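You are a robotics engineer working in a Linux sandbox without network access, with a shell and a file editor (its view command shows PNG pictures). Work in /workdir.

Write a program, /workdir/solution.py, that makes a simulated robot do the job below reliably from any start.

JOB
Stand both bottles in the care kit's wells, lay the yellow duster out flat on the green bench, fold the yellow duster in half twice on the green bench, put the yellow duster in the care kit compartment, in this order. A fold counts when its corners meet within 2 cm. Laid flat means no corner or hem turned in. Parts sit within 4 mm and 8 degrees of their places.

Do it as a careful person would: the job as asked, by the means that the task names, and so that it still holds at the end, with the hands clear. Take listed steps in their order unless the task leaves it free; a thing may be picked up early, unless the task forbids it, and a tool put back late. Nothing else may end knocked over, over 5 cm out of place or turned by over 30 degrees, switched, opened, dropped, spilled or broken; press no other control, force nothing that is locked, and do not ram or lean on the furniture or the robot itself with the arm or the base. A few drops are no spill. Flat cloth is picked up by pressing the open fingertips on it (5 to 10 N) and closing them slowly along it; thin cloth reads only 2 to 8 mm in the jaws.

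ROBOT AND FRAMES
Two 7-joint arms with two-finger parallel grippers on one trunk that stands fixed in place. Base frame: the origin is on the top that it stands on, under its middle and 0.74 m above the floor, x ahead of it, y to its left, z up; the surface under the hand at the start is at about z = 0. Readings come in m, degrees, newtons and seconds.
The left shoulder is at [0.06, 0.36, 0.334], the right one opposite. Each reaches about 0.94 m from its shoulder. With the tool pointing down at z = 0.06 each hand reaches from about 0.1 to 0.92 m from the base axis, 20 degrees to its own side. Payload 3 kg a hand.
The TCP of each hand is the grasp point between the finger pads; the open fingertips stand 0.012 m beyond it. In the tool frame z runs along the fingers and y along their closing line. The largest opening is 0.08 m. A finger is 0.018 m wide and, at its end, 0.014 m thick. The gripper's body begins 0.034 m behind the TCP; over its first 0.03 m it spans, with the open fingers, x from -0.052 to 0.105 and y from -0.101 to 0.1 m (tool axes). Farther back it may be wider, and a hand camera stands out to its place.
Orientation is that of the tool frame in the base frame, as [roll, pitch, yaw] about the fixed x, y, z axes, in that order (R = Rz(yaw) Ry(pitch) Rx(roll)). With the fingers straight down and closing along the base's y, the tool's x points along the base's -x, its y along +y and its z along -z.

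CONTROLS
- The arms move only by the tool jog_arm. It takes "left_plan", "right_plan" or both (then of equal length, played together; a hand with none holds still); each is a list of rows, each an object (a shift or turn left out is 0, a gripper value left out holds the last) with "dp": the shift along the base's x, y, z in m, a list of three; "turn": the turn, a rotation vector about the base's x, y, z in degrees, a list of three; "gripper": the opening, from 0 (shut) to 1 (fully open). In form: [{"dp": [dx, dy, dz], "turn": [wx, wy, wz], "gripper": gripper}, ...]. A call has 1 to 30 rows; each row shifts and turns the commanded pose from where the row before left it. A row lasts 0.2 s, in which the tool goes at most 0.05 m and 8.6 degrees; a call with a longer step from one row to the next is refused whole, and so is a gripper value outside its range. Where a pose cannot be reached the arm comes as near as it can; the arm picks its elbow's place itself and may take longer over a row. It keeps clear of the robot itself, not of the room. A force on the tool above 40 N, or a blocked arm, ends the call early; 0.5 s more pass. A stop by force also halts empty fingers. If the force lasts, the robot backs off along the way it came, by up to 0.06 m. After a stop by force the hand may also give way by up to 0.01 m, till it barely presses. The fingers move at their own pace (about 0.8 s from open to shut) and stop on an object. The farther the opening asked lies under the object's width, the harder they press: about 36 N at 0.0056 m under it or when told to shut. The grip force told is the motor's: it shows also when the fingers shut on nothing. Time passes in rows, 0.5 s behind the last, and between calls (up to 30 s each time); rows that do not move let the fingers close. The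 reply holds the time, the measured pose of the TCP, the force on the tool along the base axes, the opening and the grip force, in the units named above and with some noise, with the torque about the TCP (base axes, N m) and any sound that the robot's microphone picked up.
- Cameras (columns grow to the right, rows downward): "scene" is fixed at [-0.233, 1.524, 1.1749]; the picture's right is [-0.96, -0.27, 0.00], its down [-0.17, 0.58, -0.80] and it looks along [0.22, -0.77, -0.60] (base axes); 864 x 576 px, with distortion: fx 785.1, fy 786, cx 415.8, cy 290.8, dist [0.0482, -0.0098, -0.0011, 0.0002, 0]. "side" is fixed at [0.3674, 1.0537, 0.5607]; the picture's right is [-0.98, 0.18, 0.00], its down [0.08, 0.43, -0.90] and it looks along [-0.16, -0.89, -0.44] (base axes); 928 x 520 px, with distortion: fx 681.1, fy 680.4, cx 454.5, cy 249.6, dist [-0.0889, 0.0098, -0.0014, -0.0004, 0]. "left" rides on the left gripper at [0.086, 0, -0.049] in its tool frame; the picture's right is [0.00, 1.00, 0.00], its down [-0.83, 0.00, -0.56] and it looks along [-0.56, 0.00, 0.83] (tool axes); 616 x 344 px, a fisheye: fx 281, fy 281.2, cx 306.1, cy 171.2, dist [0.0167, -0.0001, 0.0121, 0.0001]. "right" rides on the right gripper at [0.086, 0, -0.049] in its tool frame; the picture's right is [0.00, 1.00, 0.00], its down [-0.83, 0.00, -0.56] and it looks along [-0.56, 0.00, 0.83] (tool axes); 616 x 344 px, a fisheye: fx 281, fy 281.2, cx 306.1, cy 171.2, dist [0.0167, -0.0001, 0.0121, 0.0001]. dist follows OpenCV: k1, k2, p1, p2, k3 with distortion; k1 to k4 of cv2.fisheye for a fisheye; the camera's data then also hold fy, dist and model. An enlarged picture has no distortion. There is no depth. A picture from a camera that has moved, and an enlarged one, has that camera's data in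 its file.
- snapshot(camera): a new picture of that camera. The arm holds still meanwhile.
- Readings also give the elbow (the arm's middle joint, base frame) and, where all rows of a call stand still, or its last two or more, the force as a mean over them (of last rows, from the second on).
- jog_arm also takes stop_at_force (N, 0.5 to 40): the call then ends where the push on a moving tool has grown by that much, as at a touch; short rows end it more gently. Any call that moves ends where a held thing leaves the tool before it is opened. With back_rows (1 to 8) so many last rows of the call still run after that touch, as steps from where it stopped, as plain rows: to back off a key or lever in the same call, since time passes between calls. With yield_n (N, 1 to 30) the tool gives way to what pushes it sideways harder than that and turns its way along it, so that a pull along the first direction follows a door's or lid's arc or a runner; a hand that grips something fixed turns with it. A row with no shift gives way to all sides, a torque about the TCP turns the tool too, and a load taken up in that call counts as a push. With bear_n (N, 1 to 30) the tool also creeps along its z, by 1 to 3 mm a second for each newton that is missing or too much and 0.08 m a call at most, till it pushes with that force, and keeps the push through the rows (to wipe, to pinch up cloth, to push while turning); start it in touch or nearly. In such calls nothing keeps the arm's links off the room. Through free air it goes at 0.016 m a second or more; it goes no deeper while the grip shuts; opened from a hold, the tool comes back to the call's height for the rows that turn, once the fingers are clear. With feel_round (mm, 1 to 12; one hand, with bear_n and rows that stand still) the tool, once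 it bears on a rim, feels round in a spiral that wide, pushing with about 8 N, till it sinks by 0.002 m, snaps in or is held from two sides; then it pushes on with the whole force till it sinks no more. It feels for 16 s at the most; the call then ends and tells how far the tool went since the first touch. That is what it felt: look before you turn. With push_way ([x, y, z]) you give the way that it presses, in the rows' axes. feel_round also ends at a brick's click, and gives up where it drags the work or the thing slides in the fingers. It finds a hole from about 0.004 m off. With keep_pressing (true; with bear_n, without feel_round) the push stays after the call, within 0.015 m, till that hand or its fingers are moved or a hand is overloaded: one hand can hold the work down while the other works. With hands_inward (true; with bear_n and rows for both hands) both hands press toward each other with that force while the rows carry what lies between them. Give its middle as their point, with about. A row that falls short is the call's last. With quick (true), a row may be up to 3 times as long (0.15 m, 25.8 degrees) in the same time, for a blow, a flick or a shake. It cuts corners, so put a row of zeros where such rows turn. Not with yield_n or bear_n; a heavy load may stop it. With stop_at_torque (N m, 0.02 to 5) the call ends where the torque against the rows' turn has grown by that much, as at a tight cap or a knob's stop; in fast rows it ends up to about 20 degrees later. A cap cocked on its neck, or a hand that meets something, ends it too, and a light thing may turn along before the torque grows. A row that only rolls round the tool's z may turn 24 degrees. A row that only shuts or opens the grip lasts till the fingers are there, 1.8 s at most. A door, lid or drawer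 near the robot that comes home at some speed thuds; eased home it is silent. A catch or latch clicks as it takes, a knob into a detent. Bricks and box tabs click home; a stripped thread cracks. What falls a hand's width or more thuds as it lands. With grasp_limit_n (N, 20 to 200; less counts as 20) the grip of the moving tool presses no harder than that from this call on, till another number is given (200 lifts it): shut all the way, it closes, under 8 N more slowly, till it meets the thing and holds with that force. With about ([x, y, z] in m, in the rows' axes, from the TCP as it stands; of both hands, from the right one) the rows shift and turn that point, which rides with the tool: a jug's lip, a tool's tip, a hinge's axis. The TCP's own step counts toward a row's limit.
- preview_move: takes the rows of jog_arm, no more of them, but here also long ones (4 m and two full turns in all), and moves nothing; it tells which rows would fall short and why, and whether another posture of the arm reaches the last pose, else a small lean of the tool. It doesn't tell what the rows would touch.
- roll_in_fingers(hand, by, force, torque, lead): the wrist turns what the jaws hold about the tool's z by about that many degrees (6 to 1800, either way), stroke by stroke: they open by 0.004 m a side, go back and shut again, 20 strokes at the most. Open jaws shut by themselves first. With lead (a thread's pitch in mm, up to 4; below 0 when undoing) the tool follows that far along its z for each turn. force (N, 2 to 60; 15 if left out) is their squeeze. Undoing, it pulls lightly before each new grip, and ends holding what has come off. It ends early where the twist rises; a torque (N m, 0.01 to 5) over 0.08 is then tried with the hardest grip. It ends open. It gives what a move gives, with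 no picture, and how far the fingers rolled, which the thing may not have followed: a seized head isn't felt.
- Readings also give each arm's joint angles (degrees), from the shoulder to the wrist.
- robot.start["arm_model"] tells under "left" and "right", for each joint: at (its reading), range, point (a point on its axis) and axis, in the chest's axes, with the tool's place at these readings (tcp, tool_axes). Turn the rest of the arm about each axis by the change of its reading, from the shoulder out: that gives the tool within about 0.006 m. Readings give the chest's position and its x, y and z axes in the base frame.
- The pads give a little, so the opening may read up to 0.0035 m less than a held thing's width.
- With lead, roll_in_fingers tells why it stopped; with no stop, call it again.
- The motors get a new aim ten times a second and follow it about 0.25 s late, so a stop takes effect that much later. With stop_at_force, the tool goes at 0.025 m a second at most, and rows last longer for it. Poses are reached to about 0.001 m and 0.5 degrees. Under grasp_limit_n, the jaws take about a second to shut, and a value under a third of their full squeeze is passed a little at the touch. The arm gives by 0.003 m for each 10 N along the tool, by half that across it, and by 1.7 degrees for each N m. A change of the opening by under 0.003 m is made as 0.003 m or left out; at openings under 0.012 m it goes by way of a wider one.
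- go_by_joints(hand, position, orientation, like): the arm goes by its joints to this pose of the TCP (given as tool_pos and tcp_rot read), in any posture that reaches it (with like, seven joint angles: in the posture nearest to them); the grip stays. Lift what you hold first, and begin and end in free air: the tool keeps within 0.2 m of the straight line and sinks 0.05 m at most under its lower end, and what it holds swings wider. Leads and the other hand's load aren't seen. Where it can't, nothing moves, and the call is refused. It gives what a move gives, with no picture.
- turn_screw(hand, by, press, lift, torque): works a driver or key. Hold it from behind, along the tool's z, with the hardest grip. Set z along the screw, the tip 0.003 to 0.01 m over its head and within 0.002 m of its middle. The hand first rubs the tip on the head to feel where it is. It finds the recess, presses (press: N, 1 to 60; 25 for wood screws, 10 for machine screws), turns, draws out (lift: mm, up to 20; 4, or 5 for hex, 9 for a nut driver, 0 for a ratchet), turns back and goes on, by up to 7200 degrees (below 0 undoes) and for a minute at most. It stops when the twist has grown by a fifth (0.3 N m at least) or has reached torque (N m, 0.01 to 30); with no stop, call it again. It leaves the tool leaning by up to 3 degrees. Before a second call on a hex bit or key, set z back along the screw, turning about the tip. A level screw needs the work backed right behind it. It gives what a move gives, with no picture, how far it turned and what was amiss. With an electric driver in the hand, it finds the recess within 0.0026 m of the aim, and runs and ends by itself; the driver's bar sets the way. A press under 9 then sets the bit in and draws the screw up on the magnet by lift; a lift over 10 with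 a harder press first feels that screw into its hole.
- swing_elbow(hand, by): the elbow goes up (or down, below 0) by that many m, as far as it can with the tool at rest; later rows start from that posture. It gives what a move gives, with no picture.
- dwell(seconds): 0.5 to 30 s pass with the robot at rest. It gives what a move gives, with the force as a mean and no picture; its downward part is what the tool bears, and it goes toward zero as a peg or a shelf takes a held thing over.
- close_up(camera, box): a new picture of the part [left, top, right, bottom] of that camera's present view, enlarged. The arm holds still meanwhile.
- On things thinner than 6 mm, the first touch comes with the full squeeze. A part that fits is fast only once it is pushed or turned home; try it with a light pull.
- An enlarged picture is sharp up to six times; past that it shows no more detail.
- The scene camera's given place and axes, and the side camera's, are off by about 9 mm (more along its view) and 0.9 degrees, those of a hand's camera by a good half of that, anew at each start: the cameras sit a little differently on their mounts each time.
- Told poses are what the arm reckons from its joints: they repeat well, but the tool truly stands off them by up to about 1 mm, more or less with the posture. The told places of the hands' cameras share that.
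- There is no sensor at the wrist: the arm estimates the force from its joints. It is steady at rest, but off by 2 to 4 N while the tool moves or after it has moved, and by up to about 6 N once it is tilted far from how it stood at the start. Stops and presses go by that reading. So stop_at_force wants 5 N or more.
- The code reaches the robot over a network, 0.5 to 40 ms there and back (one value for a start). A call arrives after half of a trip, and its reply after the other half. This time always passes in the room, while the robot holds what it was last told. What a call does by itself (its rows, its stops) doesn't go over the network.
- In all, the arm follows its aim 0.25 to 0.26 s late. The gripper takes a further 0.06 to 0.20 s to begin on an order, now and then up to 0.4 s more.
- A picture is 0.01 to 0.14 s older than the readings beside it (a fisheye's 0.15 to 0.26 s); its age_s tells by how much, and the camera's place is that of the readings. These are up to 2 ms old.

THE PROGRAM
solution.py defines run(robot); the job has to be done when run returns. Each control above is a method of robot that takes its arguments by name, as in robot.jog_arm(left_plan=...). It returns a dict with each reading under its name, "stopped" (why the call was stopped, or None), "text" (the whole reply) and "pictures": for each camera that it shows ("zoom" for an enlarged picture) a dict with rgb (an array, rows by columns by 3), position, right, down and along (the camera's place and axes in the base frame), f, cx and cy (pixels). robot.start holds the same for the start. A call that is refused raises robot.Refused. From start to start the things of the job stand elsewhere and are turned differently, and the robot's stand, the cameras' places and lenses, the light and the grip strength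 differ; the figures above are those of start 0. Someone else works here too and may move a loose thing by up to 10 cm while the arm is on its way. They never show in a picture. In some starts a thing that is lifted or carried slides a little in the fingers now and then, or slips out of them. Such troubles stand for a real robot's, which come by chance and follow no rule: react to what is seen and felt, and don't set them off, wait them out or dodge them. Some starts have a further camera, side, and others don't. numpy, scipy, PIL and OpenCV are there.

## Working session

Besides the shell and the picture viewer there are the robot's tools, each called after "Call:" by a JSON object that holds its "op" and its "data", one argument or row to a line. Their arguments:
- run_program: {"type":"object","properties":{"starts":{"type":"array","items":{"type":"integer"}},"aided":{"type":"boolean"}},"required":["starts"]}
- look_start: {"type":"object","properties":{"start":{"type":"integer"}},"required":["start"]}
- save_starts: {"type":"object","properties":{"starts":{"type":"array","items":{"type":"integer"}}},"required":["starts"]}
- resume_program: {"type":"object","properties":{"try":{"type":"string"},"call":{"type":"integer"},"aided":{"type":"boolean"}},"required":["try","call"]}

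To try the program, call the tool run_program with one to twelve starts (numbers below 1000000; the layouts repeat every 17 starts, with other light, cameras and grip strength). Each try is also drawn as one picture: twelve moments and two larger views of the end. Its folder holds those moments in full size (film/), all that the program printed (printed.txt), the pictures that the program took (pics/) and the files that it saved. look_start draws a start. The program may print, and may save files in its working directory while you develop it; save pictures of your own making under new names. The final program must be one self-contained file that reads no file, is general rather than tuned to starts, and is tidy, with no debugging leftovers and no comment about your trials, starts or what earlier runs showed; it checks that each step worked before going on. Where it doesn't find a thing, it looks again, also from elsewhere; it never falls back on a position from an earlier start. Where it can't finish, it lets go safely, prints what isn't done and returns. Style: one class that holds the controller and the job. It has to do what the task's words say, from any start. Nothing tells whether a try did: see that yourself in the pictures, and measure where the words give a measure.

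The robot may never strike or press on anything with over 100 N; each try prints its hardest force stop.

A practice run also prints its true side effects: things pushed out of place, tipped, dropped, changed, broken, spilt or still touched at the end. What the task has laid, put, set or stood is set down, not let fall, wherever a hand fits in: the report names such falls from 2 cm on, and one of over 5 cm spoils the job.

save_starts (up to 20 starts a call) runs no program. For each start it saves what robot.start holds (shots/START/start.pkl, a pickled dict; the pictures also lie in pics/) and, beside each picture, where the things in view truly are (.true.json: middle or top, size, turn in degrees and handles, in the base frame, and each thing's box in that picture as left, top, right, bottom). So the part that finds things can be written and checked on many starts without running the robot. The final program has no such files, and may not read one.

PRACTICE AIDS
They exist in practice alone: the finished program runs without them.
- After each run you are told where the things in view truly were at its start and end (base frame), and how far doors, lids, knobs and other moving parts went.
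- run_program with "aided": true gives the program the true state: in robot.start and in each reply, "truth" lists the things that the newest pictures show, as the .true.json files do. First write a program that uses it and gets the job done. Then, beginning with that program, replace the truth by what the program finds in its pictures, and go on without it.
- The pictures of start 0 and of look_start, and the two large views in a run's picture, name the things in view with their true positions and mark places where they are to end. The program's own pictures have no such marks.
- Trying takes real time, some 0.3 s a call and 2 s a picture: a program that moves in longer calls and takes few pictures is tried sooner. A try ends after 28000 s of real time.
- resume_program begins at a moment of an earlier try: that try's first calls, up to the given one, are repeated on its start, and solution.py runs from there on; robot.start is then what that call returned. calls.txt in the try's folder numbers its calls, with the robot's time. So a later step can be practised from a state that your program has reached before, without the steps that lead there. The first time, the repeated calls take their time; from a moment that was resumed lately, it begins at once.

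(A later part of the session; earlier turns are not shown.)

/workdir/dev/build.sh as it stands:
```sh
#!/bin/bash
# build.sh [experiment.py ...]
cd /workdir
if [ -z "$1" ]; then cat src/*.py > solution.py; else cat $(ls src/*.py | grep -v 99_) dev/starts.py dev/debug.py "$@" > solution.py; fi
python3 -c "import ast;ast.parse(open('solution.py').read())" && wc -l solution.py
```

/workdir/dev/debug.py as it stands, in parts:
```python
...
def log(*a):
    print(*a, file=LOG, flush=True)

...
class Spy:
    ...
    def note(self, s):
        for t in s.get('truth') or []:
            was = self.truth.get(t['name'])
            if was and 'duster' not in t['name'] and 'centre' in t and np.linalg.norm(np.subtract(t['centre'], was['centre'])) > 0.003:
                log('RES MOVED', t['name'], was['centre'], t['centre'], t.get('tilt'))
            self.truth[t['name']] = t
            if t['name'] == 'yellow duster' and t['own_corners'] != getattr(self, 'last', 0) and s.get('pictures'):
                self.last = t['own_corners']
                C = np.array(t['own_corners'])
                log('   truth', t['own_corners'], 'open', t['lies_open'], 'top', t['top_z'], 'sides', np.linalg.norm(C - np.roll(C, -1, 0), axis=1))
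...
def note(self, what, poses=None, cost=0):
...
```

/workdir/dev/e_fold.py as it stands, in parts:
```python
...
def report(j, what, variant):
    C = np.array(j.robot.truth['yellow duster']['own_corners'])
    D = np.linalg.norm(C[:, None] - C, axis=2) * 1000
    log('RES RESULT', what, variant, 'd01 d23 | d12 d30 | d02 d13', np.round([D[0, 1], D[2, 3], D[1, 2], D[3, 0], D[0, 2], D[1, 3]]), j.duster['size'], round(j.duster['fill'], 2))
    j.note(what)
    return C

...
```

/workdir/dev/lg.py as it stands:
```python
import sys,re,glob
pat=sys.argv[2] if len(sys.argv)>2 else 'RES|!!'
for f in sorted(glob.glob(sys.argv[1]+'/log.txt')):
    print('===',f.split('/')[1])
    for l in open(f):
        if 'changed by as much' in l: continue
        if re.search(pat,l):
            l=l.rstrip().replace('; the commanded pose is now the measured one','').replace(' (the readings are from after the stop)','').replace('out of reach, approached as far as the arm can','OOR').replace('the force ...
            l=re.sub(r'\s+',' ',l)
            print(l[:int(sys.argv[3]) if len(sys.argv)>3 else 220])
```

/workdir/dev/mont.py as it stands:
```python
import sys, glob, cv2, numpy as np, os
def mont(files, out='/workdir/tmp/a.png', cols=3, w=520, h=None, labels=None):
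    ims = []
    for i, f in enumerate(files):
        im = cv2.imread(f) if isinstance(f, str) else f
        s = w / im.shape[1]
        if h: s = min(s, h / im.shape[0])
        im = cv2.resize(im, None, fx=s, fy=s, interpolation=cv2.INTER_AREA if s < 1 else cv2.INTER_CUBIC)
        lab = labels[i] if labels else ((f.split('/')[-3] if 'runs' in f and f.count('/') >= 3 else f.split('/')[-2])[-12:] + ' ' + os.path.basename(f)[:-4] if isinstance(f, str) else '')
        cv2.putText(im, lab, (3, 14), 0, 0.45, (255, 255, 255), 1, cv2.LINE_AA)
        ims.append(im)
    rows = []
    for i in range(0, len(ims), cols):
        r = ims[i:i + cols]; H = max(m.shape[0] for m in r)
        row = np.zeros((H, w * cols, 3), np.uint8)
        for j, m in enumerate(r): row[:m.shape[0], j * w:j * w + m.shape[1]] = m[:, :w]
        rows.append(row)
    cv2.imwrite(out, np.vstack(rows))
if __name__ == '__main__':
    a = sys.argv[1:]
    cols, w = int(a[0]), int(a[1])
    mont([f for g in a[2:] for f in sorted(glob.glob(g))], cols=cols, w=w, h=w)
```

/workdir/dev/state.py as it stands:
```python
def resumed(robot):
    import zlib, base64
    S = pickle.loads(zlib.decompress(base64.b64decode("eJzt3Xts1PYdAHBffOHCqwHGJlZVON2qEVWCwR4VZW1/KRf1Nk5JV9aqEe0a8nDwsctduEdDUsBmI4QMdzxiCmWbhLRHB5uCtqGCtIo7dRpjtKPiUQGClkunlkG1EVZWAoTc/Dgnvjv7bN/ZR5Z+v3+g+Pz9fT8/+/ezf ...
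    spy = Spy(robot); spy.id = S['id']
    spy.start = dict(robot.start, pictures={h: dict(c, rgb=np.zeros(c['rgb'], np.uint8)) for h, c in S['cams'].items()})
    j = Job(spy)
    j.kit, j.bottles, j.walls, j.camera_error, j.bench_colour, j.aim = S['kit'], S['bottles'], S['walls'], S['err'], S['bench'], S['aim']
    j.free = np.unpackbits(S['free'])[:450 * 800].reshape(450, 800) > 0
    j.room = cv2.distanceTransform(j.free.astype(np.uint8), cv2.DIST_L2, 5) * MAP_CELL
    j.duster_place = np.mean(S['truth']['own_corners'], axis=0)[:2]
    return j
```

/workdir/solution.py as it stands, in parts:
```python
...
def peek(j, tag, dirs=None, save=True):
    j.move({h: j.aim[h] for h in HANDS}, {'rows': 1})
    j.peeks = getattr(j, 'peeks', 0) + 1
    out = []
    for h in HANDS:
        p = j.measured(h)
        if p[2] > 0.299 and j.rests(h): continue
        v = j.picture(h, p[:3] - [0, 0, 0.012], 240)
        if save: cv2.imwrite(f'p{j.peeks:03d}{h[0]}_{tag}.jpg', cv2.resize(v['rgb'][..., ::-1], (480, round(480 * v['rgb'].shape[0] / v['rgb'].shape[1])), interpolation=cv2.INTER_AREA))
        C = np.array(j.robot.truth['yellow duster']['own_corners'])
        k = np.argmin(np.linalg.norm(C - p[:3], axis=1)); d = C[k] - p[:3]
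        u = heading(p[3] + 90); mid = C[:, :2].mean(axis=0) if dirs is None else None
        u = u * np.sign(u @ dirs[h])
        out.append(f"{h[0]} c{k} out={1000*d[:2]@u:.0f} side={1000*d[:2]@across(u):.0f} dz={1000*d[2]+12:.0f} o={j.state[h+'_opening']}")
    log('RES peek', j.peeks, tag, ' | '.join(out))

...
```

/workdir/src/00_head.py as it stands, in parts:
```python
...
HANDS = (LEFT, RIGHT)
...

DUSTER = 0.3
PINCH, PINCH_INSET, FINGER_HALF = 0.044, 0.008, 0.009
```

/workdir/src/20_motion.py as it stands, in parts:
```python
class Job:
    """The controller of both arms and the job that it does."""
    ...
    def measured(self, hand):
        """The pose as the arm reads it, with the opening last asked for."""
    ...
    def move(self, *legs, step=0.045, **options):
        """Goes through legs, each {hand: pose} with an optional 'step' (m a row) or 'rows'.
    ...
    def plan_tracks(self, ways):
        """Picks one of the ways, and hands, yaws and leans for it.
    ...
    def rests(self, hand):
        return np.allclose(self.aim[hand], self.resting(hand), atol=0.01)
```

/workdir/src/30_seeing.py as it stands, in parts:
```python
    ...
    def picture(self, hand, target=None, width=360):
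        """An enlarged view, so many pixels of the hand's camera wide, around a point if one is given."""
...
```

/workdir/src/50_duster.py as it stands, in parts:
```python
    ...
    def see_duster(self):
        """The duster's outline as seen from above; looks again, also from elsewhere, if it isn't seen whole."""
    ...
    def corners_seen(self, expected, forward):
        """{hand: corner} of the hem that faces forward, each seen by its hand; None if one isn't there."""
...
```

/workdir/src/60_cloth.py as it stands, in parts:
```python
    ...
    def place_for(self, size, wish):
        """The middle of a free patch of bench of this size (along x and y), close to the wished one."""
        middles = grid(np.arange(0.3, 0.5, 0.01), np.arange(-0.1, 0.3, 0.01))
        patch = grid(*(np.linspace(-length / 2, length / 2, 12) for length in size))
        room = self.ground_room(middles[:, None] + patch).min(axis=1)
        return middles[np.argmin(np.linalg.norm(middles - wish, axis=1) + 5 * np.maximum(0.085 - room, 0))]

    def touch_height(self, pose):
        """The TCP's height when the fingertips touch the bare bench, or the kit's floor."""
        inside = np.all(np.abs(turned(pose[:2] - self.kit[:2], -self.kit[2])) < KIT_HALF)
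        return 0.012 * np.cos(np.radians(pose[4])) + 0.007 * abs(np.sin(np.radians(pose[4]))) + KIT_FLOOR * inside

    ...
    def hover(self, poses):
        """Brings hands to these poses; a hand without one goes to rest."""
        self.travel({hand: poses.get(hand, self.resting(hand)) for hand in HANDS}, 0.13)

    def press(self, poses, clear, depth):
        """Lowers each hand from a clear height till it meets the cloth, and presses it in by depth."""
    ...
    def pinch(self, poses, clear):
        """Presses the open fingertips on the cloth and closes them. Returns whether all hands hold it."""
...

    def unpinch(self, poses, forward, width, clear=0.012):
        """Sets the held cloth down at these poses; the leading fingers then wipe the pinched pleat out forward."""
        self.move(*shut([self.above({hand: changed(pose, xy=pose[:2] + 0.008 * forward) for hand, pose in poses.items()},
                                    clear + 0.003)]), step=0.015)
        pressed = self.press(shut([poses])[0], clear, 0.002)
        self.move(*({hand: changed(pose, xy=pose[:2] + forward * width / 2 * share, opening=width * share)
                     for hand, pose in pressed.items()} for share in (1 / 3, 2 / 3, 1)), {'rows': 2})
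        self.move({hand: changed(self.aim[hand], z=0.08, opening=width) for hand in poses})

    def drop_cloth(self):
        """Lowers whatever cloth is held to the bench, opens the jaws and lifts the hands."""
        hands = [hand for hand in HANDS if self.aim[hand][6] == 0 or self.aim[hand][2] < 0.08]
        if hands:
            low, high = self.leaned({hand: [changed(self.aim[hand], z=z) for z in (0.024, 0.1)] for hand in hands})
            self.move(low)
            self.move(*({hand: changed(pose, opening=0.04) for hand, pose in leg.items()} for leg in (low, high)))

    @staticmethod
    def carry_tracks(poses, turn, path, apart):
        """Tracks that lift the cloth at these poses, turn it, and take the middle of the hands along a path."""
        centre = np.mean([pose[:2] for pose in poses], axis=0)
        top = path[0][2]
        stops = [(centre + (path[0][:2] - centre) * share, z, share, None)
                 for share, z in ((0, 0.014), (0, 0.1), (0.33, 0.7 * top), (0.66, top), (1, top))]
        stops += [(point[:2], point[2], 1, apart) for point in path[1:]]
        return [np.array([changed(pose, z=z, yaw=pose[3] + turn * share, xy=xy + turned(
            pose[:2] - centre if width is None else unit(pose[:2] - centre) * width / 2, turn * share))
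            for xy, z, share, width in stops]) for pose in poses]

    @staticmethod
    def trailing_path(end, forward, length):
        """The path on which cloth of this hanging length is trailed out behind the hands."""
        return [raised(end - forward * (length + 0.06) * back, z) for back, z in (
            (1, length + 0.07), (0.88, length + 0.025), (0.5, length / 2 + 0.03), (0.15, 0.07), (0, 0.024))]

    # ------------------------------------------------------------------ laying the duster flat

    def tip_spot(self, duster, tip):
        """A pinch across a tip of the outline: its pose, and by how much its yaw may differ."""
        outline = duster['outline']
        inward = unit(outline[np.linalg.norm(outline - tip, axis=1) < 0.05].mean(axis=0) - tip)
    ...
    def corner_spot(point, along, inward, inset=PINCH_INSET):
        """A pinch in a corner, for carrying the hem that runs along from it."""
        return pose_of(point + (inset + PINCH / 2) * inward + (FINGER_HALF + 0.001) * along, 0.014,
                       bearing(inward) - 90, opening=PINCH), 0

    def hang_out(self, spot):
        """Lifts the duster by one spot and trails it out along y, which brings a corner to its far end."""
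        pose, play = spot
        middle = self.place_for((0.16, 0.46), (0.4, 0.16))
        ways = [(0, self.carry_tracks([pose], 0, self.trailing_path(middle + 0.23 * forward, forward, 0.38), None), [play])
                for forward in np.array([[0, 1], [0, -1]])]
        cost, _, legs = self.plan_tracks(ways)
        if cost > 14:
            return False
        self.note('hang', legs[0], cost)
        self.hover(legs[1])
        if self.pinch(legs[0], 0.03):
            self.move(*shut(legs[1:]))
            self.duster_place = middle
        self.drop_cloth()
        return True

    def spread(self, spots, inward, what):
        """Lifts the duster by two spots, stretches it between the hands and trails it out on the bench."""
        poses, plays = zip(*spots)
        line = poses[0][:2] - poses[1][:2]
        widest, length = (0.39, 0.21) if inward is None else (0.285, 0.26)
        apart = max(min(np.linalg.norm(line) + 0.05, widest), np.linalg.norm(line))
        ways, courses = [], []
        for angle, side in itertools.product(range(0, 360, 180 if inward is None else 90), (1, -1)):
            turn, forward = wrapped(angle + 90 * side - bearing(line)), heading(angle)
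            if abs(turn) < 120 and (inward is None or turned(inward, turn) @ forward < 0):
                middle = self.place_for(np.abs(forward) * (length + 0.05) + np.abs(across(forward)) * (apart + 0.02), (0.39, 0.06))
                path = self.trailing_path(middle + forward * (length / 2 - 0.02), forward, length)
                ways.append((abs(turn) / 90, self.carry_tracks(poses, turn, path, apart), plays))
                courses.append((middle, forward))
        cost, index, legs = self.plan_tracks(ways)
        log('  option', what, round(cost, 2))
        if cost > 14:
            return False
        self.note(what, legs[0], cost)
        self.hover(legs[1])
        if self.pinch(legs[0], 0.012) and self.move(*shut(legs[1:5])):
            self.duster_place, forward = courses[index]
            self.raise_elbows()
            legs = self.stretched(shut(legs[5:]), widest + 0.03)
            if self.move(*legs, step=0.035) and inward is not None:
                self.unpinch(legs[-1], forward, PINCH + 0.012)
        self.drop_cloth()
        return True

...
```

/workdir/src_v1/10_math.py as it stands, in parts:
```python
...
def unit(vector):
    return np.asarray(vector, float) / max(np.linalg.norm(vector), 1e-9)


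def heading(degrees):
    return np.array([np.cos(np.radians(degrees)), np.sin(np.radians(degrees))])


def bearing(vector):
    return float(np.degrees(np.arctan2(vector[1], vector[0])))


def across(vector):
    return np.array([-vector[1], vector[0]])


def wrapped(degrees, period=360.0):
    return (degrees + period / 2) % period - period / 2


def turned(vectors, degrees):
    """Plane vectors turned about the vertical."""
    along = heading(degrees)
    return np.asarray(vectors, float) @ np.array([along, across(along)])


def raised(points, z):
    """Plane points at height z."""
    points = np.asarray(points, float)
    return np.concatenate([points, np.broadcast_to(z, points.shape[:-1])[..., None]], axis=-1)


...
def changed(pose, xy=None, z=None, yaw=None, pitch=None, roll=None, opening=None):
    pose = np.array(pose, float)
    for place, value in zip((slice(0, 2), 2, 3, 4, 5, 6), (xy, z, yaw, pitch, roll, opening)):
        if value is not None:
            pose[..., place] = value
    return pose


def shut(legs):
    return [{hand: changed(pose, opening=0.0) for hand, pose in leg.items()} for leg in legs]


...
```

```bash
cd /workdir; python3 dev/lg.py 'runs/015_start13' 'RES (peek|note|\{)|!!' 160; python3 dev/mont.py 7 260 'runs/015_start13/n*.jpg'; cp tmp/a.png tmp/b.png;  python3 dev/mont.py 8 220 'runs/015_start13/p*.jpg'
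```

```text
=== 015_start13
RES {'alpha': 0, 'w': 0.044, 'inset': 0.008, 'side': 0.01, 'high': 0.022, 'back': 0.018, 'drag': 0.04, 'gap': 0.006, 'roll': 0, 'pull': 0}
RES note 1 lay0 1.7 1.1 1.0 call 2 rt 4
RES peek 1 trailed l c0 out=5 side=-6 dz=-14 o=0.0023 | r c1 out=3 side=9 dz=-16 o=0.0028
RES peek 2 landed l c0 out=13 side=-6 dz=-6 o=0.0023 | r c1 out=16 side=10 dz=-5 o=0.0028
RES peek 3 dragged l c0 out=14 side=-7 dz=-5 o=0.0023 | r c1 out=15 side=10 dz=-5 o=0.0028
RES peek 4 opened l c0 out=28 side=-8 dz=-1 o=0.0462 | r c1 out=28 side=10 dz=-1 o=0.046
RES {'alpha': 0, 'w': 0.044, 'inset': 0.014, 'side': 0.012, 'high': 0.028, 'back': 0.024, 'drag': 0.05, 'gap': 0.006, 'roll': 0, 'pull': 0}
RES note 2 lay0 1.5 1.116 1.0 call 35 rt 128
RES peek 5 trailed l c0 out=-1 side=-11 dz=-15 o=0.0028 | r c1 out=10 side=5 dz=-14 o=0.0028
RES peek 6 landed l c0 out=14 side=-11 dz=-6 o=0.0037 | r c1 out=15 side=6 dz=-5 o=0.0028
RES peek 7 dragged l c0 out=14 side=-10 dz=-6 o=0.0028 | r c1 out=14 side=6 dz=-5 o=0.0028
RES peek 8 opened l c0 out=3 side=-10 dz=-2 o=0.046 | r c1 out=27 side=6 dz=-1 o=0.046
RES {'alpha': 0, 'w': 0.044, 'inset': 0.008, 'side': 0.01, 'high': 0.022, 'back': 0.018, 'drag': 0.04, 'gap': 0.006, 'roll': 4, 'pull': 0.02}
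RES note 3 lay0 2.2 1.051 0.96 call 68 rt 260
 !! row 2 (right hand): F> 40 N [] q=[22.0, 46.0, 18.9, 104.0, -24.6, 34.4, 57.6] [52.4, 19.3, -1.0, 161.1, -23.8, -0.6, 74.1]
RES peek 9 trailed l c3 out=3 side=10 dz=-17 o=0.0023 | r c2 out=4 side=-10 dz=-16 o=0.0023
RES peek 10 landed l c3 out=16 side=10 dz=-6 o=0.0023 | r c2 out=15 side=-10 dz=-4 o=0.0023
RES peek 11 dragged l c3 out=16 side=10 dz=-6 o=0.0023 | r c2 out=16 side=-10 dz=-4 o=0.0023
 !! row 2 (right hand): F> 40 N [] q=[29.8, 45.6, 13.2, 100.8, -20.7, 38.7, 56.2] [51.0, 19.5, -3.7, 162.3, -37.9, -4.9, 85.4]
RES peek 12 opened l c3 out=-4 side=5 dz=-7 o=0.0455 | r c2 out=36 side=-9 dz=-2 o=0.0458
RES {'alpha': 0, 'w': 0.044, 'inset': 0.014, 'side': 0.012, 'high': 0.028, 'back': 0.024, 'drag': 0.05, 'gap': 0.006, 'roll': 4, 'pull': 0.02}
RES note 4 lay0 1.6 1.037 0.94 call 103 rt 386
RES peek 13 trailed l c0 out=13 side=-14 dz=-12 o=0.0025 | r c1 out=24 side=-9 dz=-20 o=0.0021
RES peek 14 landed l c0 out=15 side=-14 dz=-5 o=0.0025 | r c1 out=32 side=-3 dz=-5 o=0.0021
RES peek 15 dragged l c0 out=16 side=-14 dz=-5 o=0.0025 | r c1 out=31 side=-2 dz=-4 o=0.0021
RES peek 16 opened l c0 out=35 side=-9 dz=-4 o=0.0455 | r c1 out=52 side=-4 dz=-4 o=0.046
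RES {'alpha': 0, 'w': 0.044, 'inset': 0.008, 'side': 0.01, 'high': 0.022, 'back': 0.012, 'drag': 0.025, 'gap': 0.004, 'roll': 0, 'pull': 0}
RES note 5 lay0 1.8 1.008 0.92 call 137 rt 517
 !! row 3 (left hand): the arm was blocked (arm near the other arm) [] q=[0.5, -9.9, 10.4, 130.1, 2.2, 59.6, 9.6] [46.3, 9.9, 29.3, 113.9, -15.4, 38.5, 85.0]
RES peek 17 trailed l c3 out=2 side=13 dz=-17 o=0.0023 | r c2 out=6 side=-8 dz=-17 o=0.0025
RES peek 18 landed l c3 out=16 side=13 dz=-3 o=0.0023 | r c2 out=16 side=-8 dz=-2 o=0.0025
RES peek 19 dragged l c3 out=16 side=13 dz=-3 o=0.0023 | r c2 out=16 side=-8 dz=-3 o=0.0025
RES peek 20 opened l c3 out=27 side=13 dz=-1 o=0.0455 | r c2 out=28 side=-8 dz=-2 o=0.0462
RES {'alpha': 0, 'w': 0.044, 'inset': 0.008, 'side': 0.01, 'high': 0.019, 'back': 0.008, 'drag': 0.02, 'gap': 0.005, 'roll': 0, 'pull': 0}
RES note 6 lay0 1.4 1.11 1.0 call 170 rt 688
RES peek 21 trailed l c0 out=7 side=-9 dz=-15 o=0.0023 | r c1 out=6 side=9 dz=-16 o=0.0023
RES peek 22 landed l c0 out=15 side=-9 dz=-5 o=0.0023 | r c1 out=16 side=9 dz=-4 o=0.0023
RES peek 23 dragged l c0 out=15 side=-9 dz=-4 o=0.0023 | r c1 out=16 side=8 dz=-4 o=0.0023
RES peek 24 opened l c0 out=28 side=-9 dz=-1 o=0.046 | r c1 out=27 side=9 dz=-1 o=0.0455
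RES note 7 end 0 1.118 1.0 call 204 rt 800
```

View /workdir/tmp/b.png

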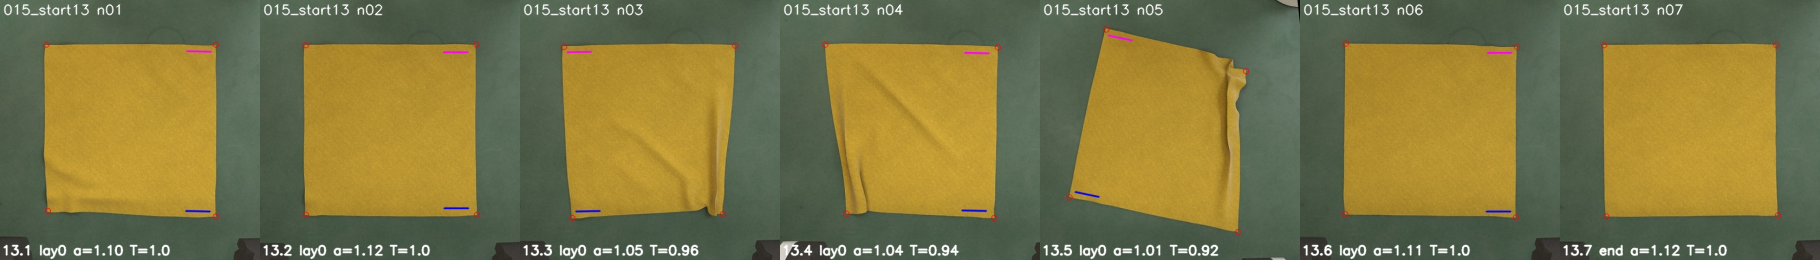

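View /workdir/tmp/a.png

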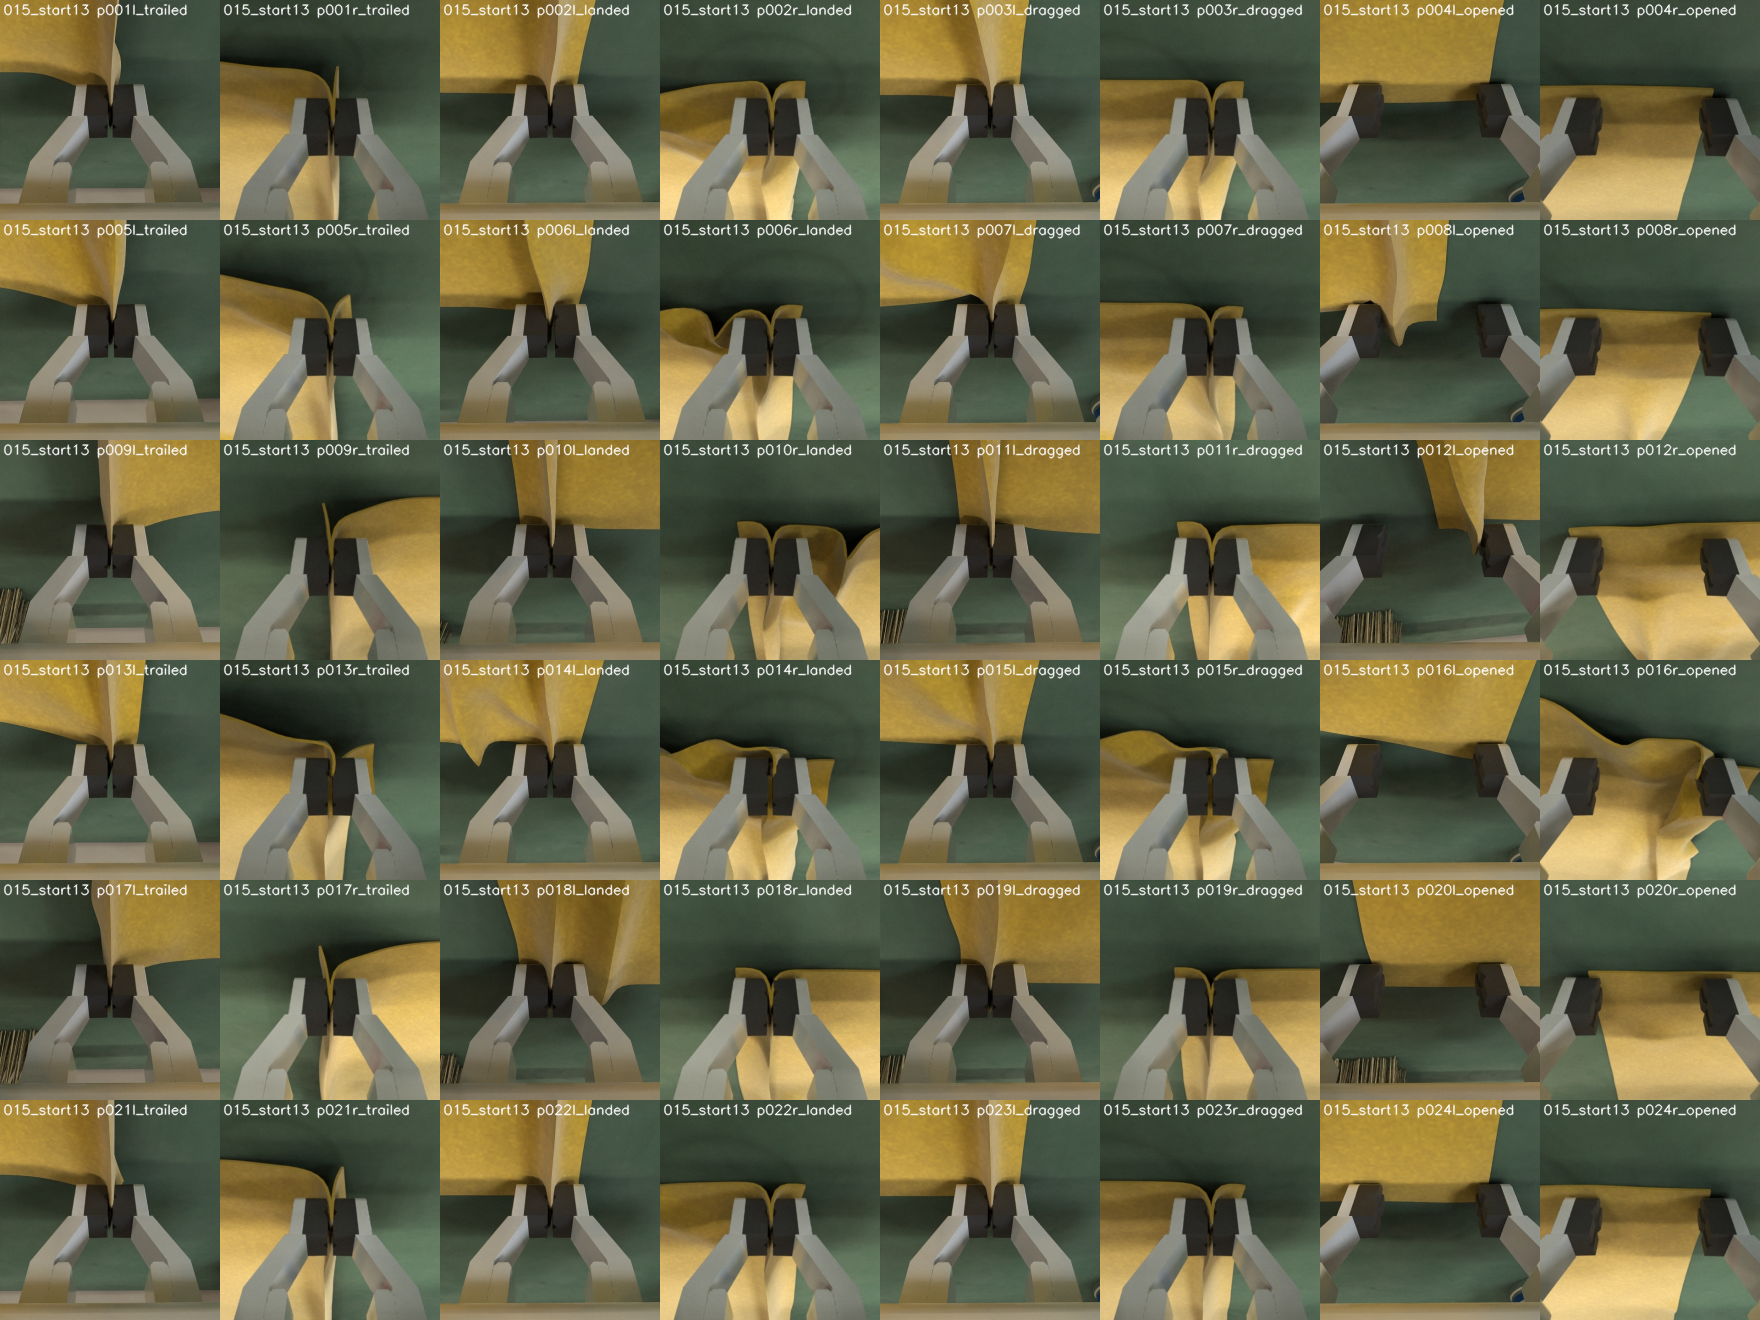

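```bash
cd /workdir; grep -n -B3 -A3 "arm near the other arm" runs/015_start13/log.txt | cut -c1-200; python3 - <<'E'
s=open('src/60_cloth.py').read()
a=s.index("    def unpinch("); b=s.index("    def drop_cloth(")
s=s[:a]+'''    @staticmethod
    def landing(end, forward, below, held):
        """The last three points of a path that lays a pinched hem of so many layers on so many others.

        A flap hangs under the jaws. A step back on the way down lays it forward, and a low drag takes up the slack.
        """
        low = 0.0148 + LAYER * (below + held)
        return [raised(end - forward * back, z) for back, z in ((0.02, low + 0.016), (0.03, low), (0, low))]

    def set_down(self, legs, forward):
        """Goes through the legs of a landing; the leading fingers then wipe the pinched pleat out forward."""
        legs = [{hand: changed(pose, z=pose[2] + self.touch_height(pose) - 0.012) for hand, pose in leg.items()}
                for leg in shut(legs)]
        if not self.move({**legs[0], 'step': 0.02}, {'rows': 1}, *legs[1:], step=0.008):
            return
        self.peek('dragged', forward)
        pressed = self.press(legs[-1], min(pose[2] - self.touch_height(pose) for pose in legs[-1].values()), 0.002)
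        self.move(*({hand: changed(pose, xy=pose[:2] + forward * width / 2, opening=width) for hand, pose in pressed.items()}
                    for width in np.linspace(0, PINCH + 0.002, 4)[1:]), {'rows': 2})
        self.peek('opened', forward)
        self.move({hand: changed(self.aim[hand], z=0.08) for hand in pressed})

'''+s[b:]
s=s.replace("""            (1, length + 0.07), (0.88, length + 0.025), (0.5, length / 2 + 0.03), (0.15, 0.07), (0, 0.024))]""","""            (1, length + 0.07), (0.9, length + 0.02), (0.52, length / 2 + 0.02), (0.21, 0.065))]""")
s=s.replace("""        ways = [(0, self.carry_tracks([pose], 0, self.trailing_path(middle + 0.23 * forward, forward, 0.38), None), [play])
                for forward in np.array([[0, 1], [0, -1]])]
""","""        paths = [self.trailing_path(middle + 0.23 * forward, forward, 0.38) + [raised(middle + 0.23 * forward, 0.024)]
                 for forward in np.array([[0, 1], [0, -1]])]
        ways = [(0, self.carry_tracks([pose], 0, path, None), [play]) for path in paths]
""")
s=s.replace("""                path = self.trailing_path(middle + forward * (length / 2 - 0.02), forward, length)
""","""                end = middle + forward * (length / 2 - 0.02)
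                path = self.trailing_path(end, forward, length) + self.landing(end, forward, 0, 1)
""")
s=s.replace("""            if self.move(*legs, step=0.035) and inward is not None:
                self.unpinch(legs[-1], forward, PINCH + 0.012)
""","""            if self.move(*legs[:-2], step=0.035) and inward is not None:
                self.set_down(legs[-3:], forward)
""")
open('src/60_cloth.py','w').write(s)
s=open('src/00_head.py').read()
s=s.replace("DUSTER = 0.3\n","DUSTER, LAYER = 0.3, 0.0023\n")
open('src/00_head.py','w').write(s)
E
cat > src/70_fold.py <<'E'

    # ------------------------------------------------------------------ folding the duster

    def plan_fold(self, duster, angles, layers):
        """Legs that lift a hem, lay half the cloth down and bring the hem over it; and where corners are expected."""
        frame, ways, plans = duster['frame'], [], []
        for one, other in ((0, 1), (1, 2), (2, 3), (3, 0)):
            along, width = unit(frame[other] - frame[one]), np.linalg.norm(frame[other] - frame[one])
            inward, length = across(along), np.linalg.norm(frame[one] - frame[one - 1])
            if length < width - 0.05:
                continue
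            poses = [self.corner_spot(frame[index], way * along, inward)[0] for index, way in ((one, 1), (other, -1))]
            for angle in angles:
                forward, turn = heading(angle), wrapped(angle - bearing(-inward))
                if abs(turn) > 120:
                    continue
                size = np.abs(forward) * (length / 2 + 0.05) + np.abs(across(forward)) * width
                hem = self.place_for(size, (0.39, 0.04)) + forward * length / 4
                hang, upper = length - PINCH + 0.012, length / 2 - PINCH - PINCH_INSET
                path = [raised(hem - forward * back, z) for back, z in (
                    (-0.015, hang + 0.035), (0.02, hang - 0.005), (length / 2 + 0.035, upper - self.V['excess']),
                    (length / 2 - 0.45 * upper, 0.65 * upper))]
                path += self.landing(hem - forward * (PINCH + PINCH_INSET), forward, layers, layers)
                apart = np.linalg.norm(poses[0][:2] - poses[1][:2])
                ways.append((abs(turn) / 60, self.carry_tracks(poses, turn, path, apart), (0, 0)))
                aside = turned(along, turn) * width / 2
                plans.append((frame[[one, other]], inward, [hem - aside, hem + aside], forward))
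        cost, index, legs = self.plan_tracks(ways)
        self.note('fold', legs[0], cost)
        corners, inward, targets, forward = plans[index]
        return legs, dict(zip(legs[0], corners)), inward, dict(zip(legs[0], targets)), forward

    def fold(self, duster, angles, layers):
        """Folds the duster, of so many layers, in half toward one of these bearings."""
        legs, corners, inward, targets, forward = self.plan_fold(duster, angles, layers)
        self.hover(legs[1])
        seen = self.corners_seen(corners, -inward)
        if seen is None:
            return False
        if not self.pinch({hand: changed(pose, xy=pose[:2] + seen[hand] - corners[hand]) for hand, pose in legs[0].items()}, 0.012):
            return self.drop_cloth()
        self.peek('pinched', -inward)
        line = np.subtract(*(self.aim[hand][:2] for hand in legs[0]))
        wider = (np.linalg.norm(line) - np.linalg.norm(np.subtract(*(pose[:2] for pose in legs[0].values())))) / 2
        for leg in legs:
            first, second = leg.values()
            shift = wider * unit(first[:2] - second[:2])
            first[:2], second[:2] = first[:2] + shift, second[:2] - shift
        if not self.move(*shut(legs[1:5]), step=0.03) or not self.move(*shut(legs[5:7]), {'rows': 1}, step=0.025):
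            return self.drop_cloth()
        self.duster_place = np.mean(list(targets.values()), axis=0) - 0.075 * forward
        seen = self.corners_seen(targets, forward) or targets
        drift = np.mean([seen[hand] - targets[hand] for hand in seen], axis=0)
        shift = {hand: forward * (forward @ (seen[hand] - targets[hand]) + self.V['ahead']) + drift - forward * (forward @ drift) for hand in seen}
        legs = [{hand: changed(pose, xy=pose[:2] + shift[hand], opening=0.0) for hand, pose in leg.items()} for leg in legs[7:]]
        log('RES lower', seen)
        if self.move(*legs[:2], step=0.02):
            self.peek('trailed', forward)
            self.set_down(legs[1:], forward)
        self.drop_cloth()
        return True
E
cat >> dev/debug.py <<'E'

def peek(j, tag, forward, save=True):
    if not getattr(j, 'peeking', False): return
    j.move({h: j.aim[h] for h in HANDS}, {'rows': 1})
    j.peeks = getattr(j, 'peeks', 0) + 1
    out = []
    for h in HANDS:
        p = j.measured(h)
        if p[2] > 0.299 and j.rests(h): continue
        v = j.picture(h, p[:3] - [0, 0, 0.012], 280)
        if save: cv2.imwrite(f'p{j.peeks:03d}{h[0]}_{tag}.jpg', cv2.resize(v['rgb'][..., ::-1], (480, round(480 * v['rgb'].shape[0] / v['rgb'].shape[1])), interpolation=cv2.INTER_AREA))
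        C = np.array(j.robot.truth['yellow duster']['own_corners'])
        text = h[0] + f" o={j.state[h+'_opening']}"
        for k in range(4):
            d = C[k] - p[:3]
            if np.linalg.norm(d) < 0.1: text += f" c{k}({1000*d[:2]@forward:.0f},{1000*d[:2]@across(forward):.0f},{1000*d[2]+12:.0f})"
        out.append(text)
    log('RES peek', j.peeks, tag, ' | '.join(out))
Job.peek = peek

def report(j, what, variant=''):
    C = np.array(j.robot.truth['yellow duster']['own_corners'])
    D = np.linalg.norm(C[:, None] - C, axis=2) * 1000
    log('RES RESULT', what, variant, 'd01 d23 d12 d30 d02 d13', np.round([D[0, 1], D[2, 3], D[1, 2], D[3, 0], D[0, 2], D[1, 3]]), j.duster['size'], round(j.duster['fill'], 2))
    j.note(what)
    return C
E
cat > dev/e_study.py <<'E'

def run(robot):
    j = resumed(robot); j.peeking = True
    j.V = dict(excess=0.01, ahead=0.0)
    d = j.see_duster()
    j.fold(d, (90, 270), 1); d = j.see_duster(); report(j, 'F1')
    j.fold(d, (0, 180), 2); d = j.see_duster(); report(j, 'F2')
E
dev/build.sh dev/state.py dev/e_study.py
```

```text
225-RES pinch 0 {'right': (0.0025, 16.6, array([  0.185,   0.031, -11.753,   0.   ,   0.044])), 'left': (0.0023, 44.7, array([  0.475,  -0.031, -11.753,   0.   ,   0.044]))}
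226-  #144 jog_arm rt=588 t=509.4 | l13 [0.5377, 0.2635, 0.3295] F=[-0.5, -1.0, 0.7] o=0.0023 g=44.9 | r13 [0.2421, 0.2635, 0.3304] F=[0.9, -2.5, -1.4] o=0.0025 g=16.8
227-  #145 jog_arm rt=594 t=510.3 | l4 [0.5395, 0.2638, 0.3296] F=[-1.0, -0.5, 0.8] o=0.0023 g=45.5 | r4 [0.2408, 0.2631, 0.33] F=[1.2, -2.8, -0.8] o=0.0025 g=16.2
228:  !! stopped in row 3 (left hand): the arm was blocked (arm near the other arm); the commanded pose is now the measured one [] q=[0.5, -9.9, 10.4, 130.1, 2.2, 59.6, 9.6] [46.3, 9.9, 29.3, 113.9, -
229-RES stretch 0.296 0.295 [-1.0, -0.5, 0.8] [1.2, -2.8, -0.8]
230-  #146 jog_arm rt=620 t=514.4 | l14 [0.5381, -0.0365, 0.0337] F=[-0.5, 0.7, 0.4] o=0.0023 g=44.6 | r14 [0.2422, -0.036, 0.034] F=[1.2, -0.9, 0.7] o=0.0025 g=16.0
231-  #147 jog_arm rt=625 t=515.3 | l2 [0.5382, -0.0365, 0.0338] F=[-0.2, 0.7, 0.1] o=0.0023 g=45.1 | r2 [0.2422, -0.0361, 0.034] F=[1.2, -1.1, 0.8] o=0.0025 g=16.7
1400 solution.py
```

Call:
{"op": "resume_program", "data": {
  "try": "013_start13",
  "call": 176,
  "aided": true
}}

```text
start 13: the program ran to its end; ended at 384 s after 52 calls; force stops 0; side effects: none; picture: runs/016_start13/film.png
truly, at the start (base frame, m): wooden care kit middle [0.302, -0.543, 0.015], turned -167.0 degrees; white polish bottle middle [0.425, -0.246, 0.057], turned 151.0 degrees; yellow oil bottle middle [0.258, -0.317, 0.049], turned -66.0 degrees; yellow duster middle [0.426, 0.201, 0.023], its own corners [[0.376, 0.192, 0.001], [0.466, 0.11, 0.001], [0.397, 0.157, 0.022], [0.382, 0.324, 0.001]], 18% lying open; green bench top [0.338, -0.09, 0.0], turned 90.0 degrees; care kit compartment top [0.333, -0.536, 0.005], turned -167.0 degrees; hand brush middle [0.67, -0.11, 0.039], turned -86.0 degrees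; small enamel tin middle [0.675, 0.3, 0.036], turned -120.0 degrees; wood stain tin middle [0.66, 0.41, 0.059], turned -80.0 degrees
truly, at the end (base frame, m): wooden care kit middle [0.304, -0.544, 0.015], turned -167.0 degrees; white polish bottle middle [0.217, -0.612, 0.062], turned 151.0 degrees; yellow oil bottle middle [0.196, -0.52, 0.054], turned -76.0 degrees; yellow duster middle [0.438, 0.012, 0.005], its own corners [[0.558, -0.078, 0.001], [0.278, -0.066, 0.001], [0.284, -0.031, 0.004], [0.548, -0.044, 0.001]], 50% lying open; green bench top [0.338, -0.09, 0.0], turned 90.0 degrees; care kit compartment top [0.335, -0.537, 0.005], turned -167.0 degrees; hand brush middle [0.67, -0.11, 0.039], turned -86.0 degrees
```

```bash
cd /workdir; python3 dev/lg.py 'runs/016_start13' 'RES|!!|touch' 190; python3 dev/mont.py 5 360 'runs/016_start13/n*.jpg' 'runs/016_start13/p*.jpg'
```

```text
=== 016_start13
RES note 1 fold 0.3 1.1 1.0 call 2 rt 4
RES seen {'right': ([0.005, 0.002]), 'left': ([-0.009, 0.009])}
touch {'right': np.float64(0.0022), 'left': np.float64(0.0022)}
RES pinch 0 {'right': (0.0023, 44.6, ([ 0.25 , -0.065, -0.631, 0. , 0.044])), 'left': (0.0028, 15.8, ([ 0.536, -0.063, -0.631, 0. , 0.044]))}
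RES peek 1 pinched l o=0.0028 c3(14,11,-1) | r o=0.0023 c2(14,-9,-1)
RES seen {'right': ([0.004, 0.018]), 'left': ([-0. , 0.019])}
RES lower {'right': ([ 0.234, -0.022]), 'left': ([ 0.55 , -0.021])}
RES peek 2 trailed l o=0.0028 c0(76,16,-24) c3(2,11,-17) | r o=0.0023 c1(75,-14,-23) c2(7,-10,-16)
RES peek 3 dragged l o=0.0028 c0(75,15,-9) c3(15,10,-7) | r o=0.0023 c1(77,-12,-7) c2(13,-10,-6)
touch {'right': np.float64(0.003), 'left': np.float64(0.0034)}
RES peek 4 opened l o=0.046 c0(66,14,-3) c3(30,9,-2) | r o=0.0462 c1(67,-10,-2) c2(29,-10,-1)
RES RESULT F1 d01 d23 d12 d30 d02 d13 [312. 306. 37. 36. 313. 309.] [0.177 0.324] 0.96
RES note 2 F1 0 0.613 0.57 call 36 rt 170
RES note 3 fold 1.0 0.613 0.57 call 36 rt 170
RES seen {'right': ([-0.006, 0. ]), 'left': ([-0.003, 0.001])}
touch {'right': np.float64(0.002), 'left': np.float64(0.0027)}
RES pinch 0 {'right': (0.003, 6.1, ([ 0.52 , -0.048, 90.395, 0. , 0.044])), 'left': (0.0085, 16.8, ([ 0.522, 0.11 , -89.605, 0. , 0.044]))}
RES peek 5 pinched l o=0.0085 | r o=0.003 c0(14,-10,-1) c3(25,32,-1)
 !! row 4 (left hand): the held thing left the tool [] q=[25.6, 18.9, 2.6, 132.2, -2.3, 28.7, -59.7] [17.4, 23.9, 15.7, 125.5, -11.4, 31.8, -48.8]
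RES RESULT F2 d01 d23 d12 d30 d02 d13 [280. 264. 36. 35. 278. 271.] [0.176 0.317] 0.87
RES note 4 F2 0 0.54 0.5 call 52 rt 247
```

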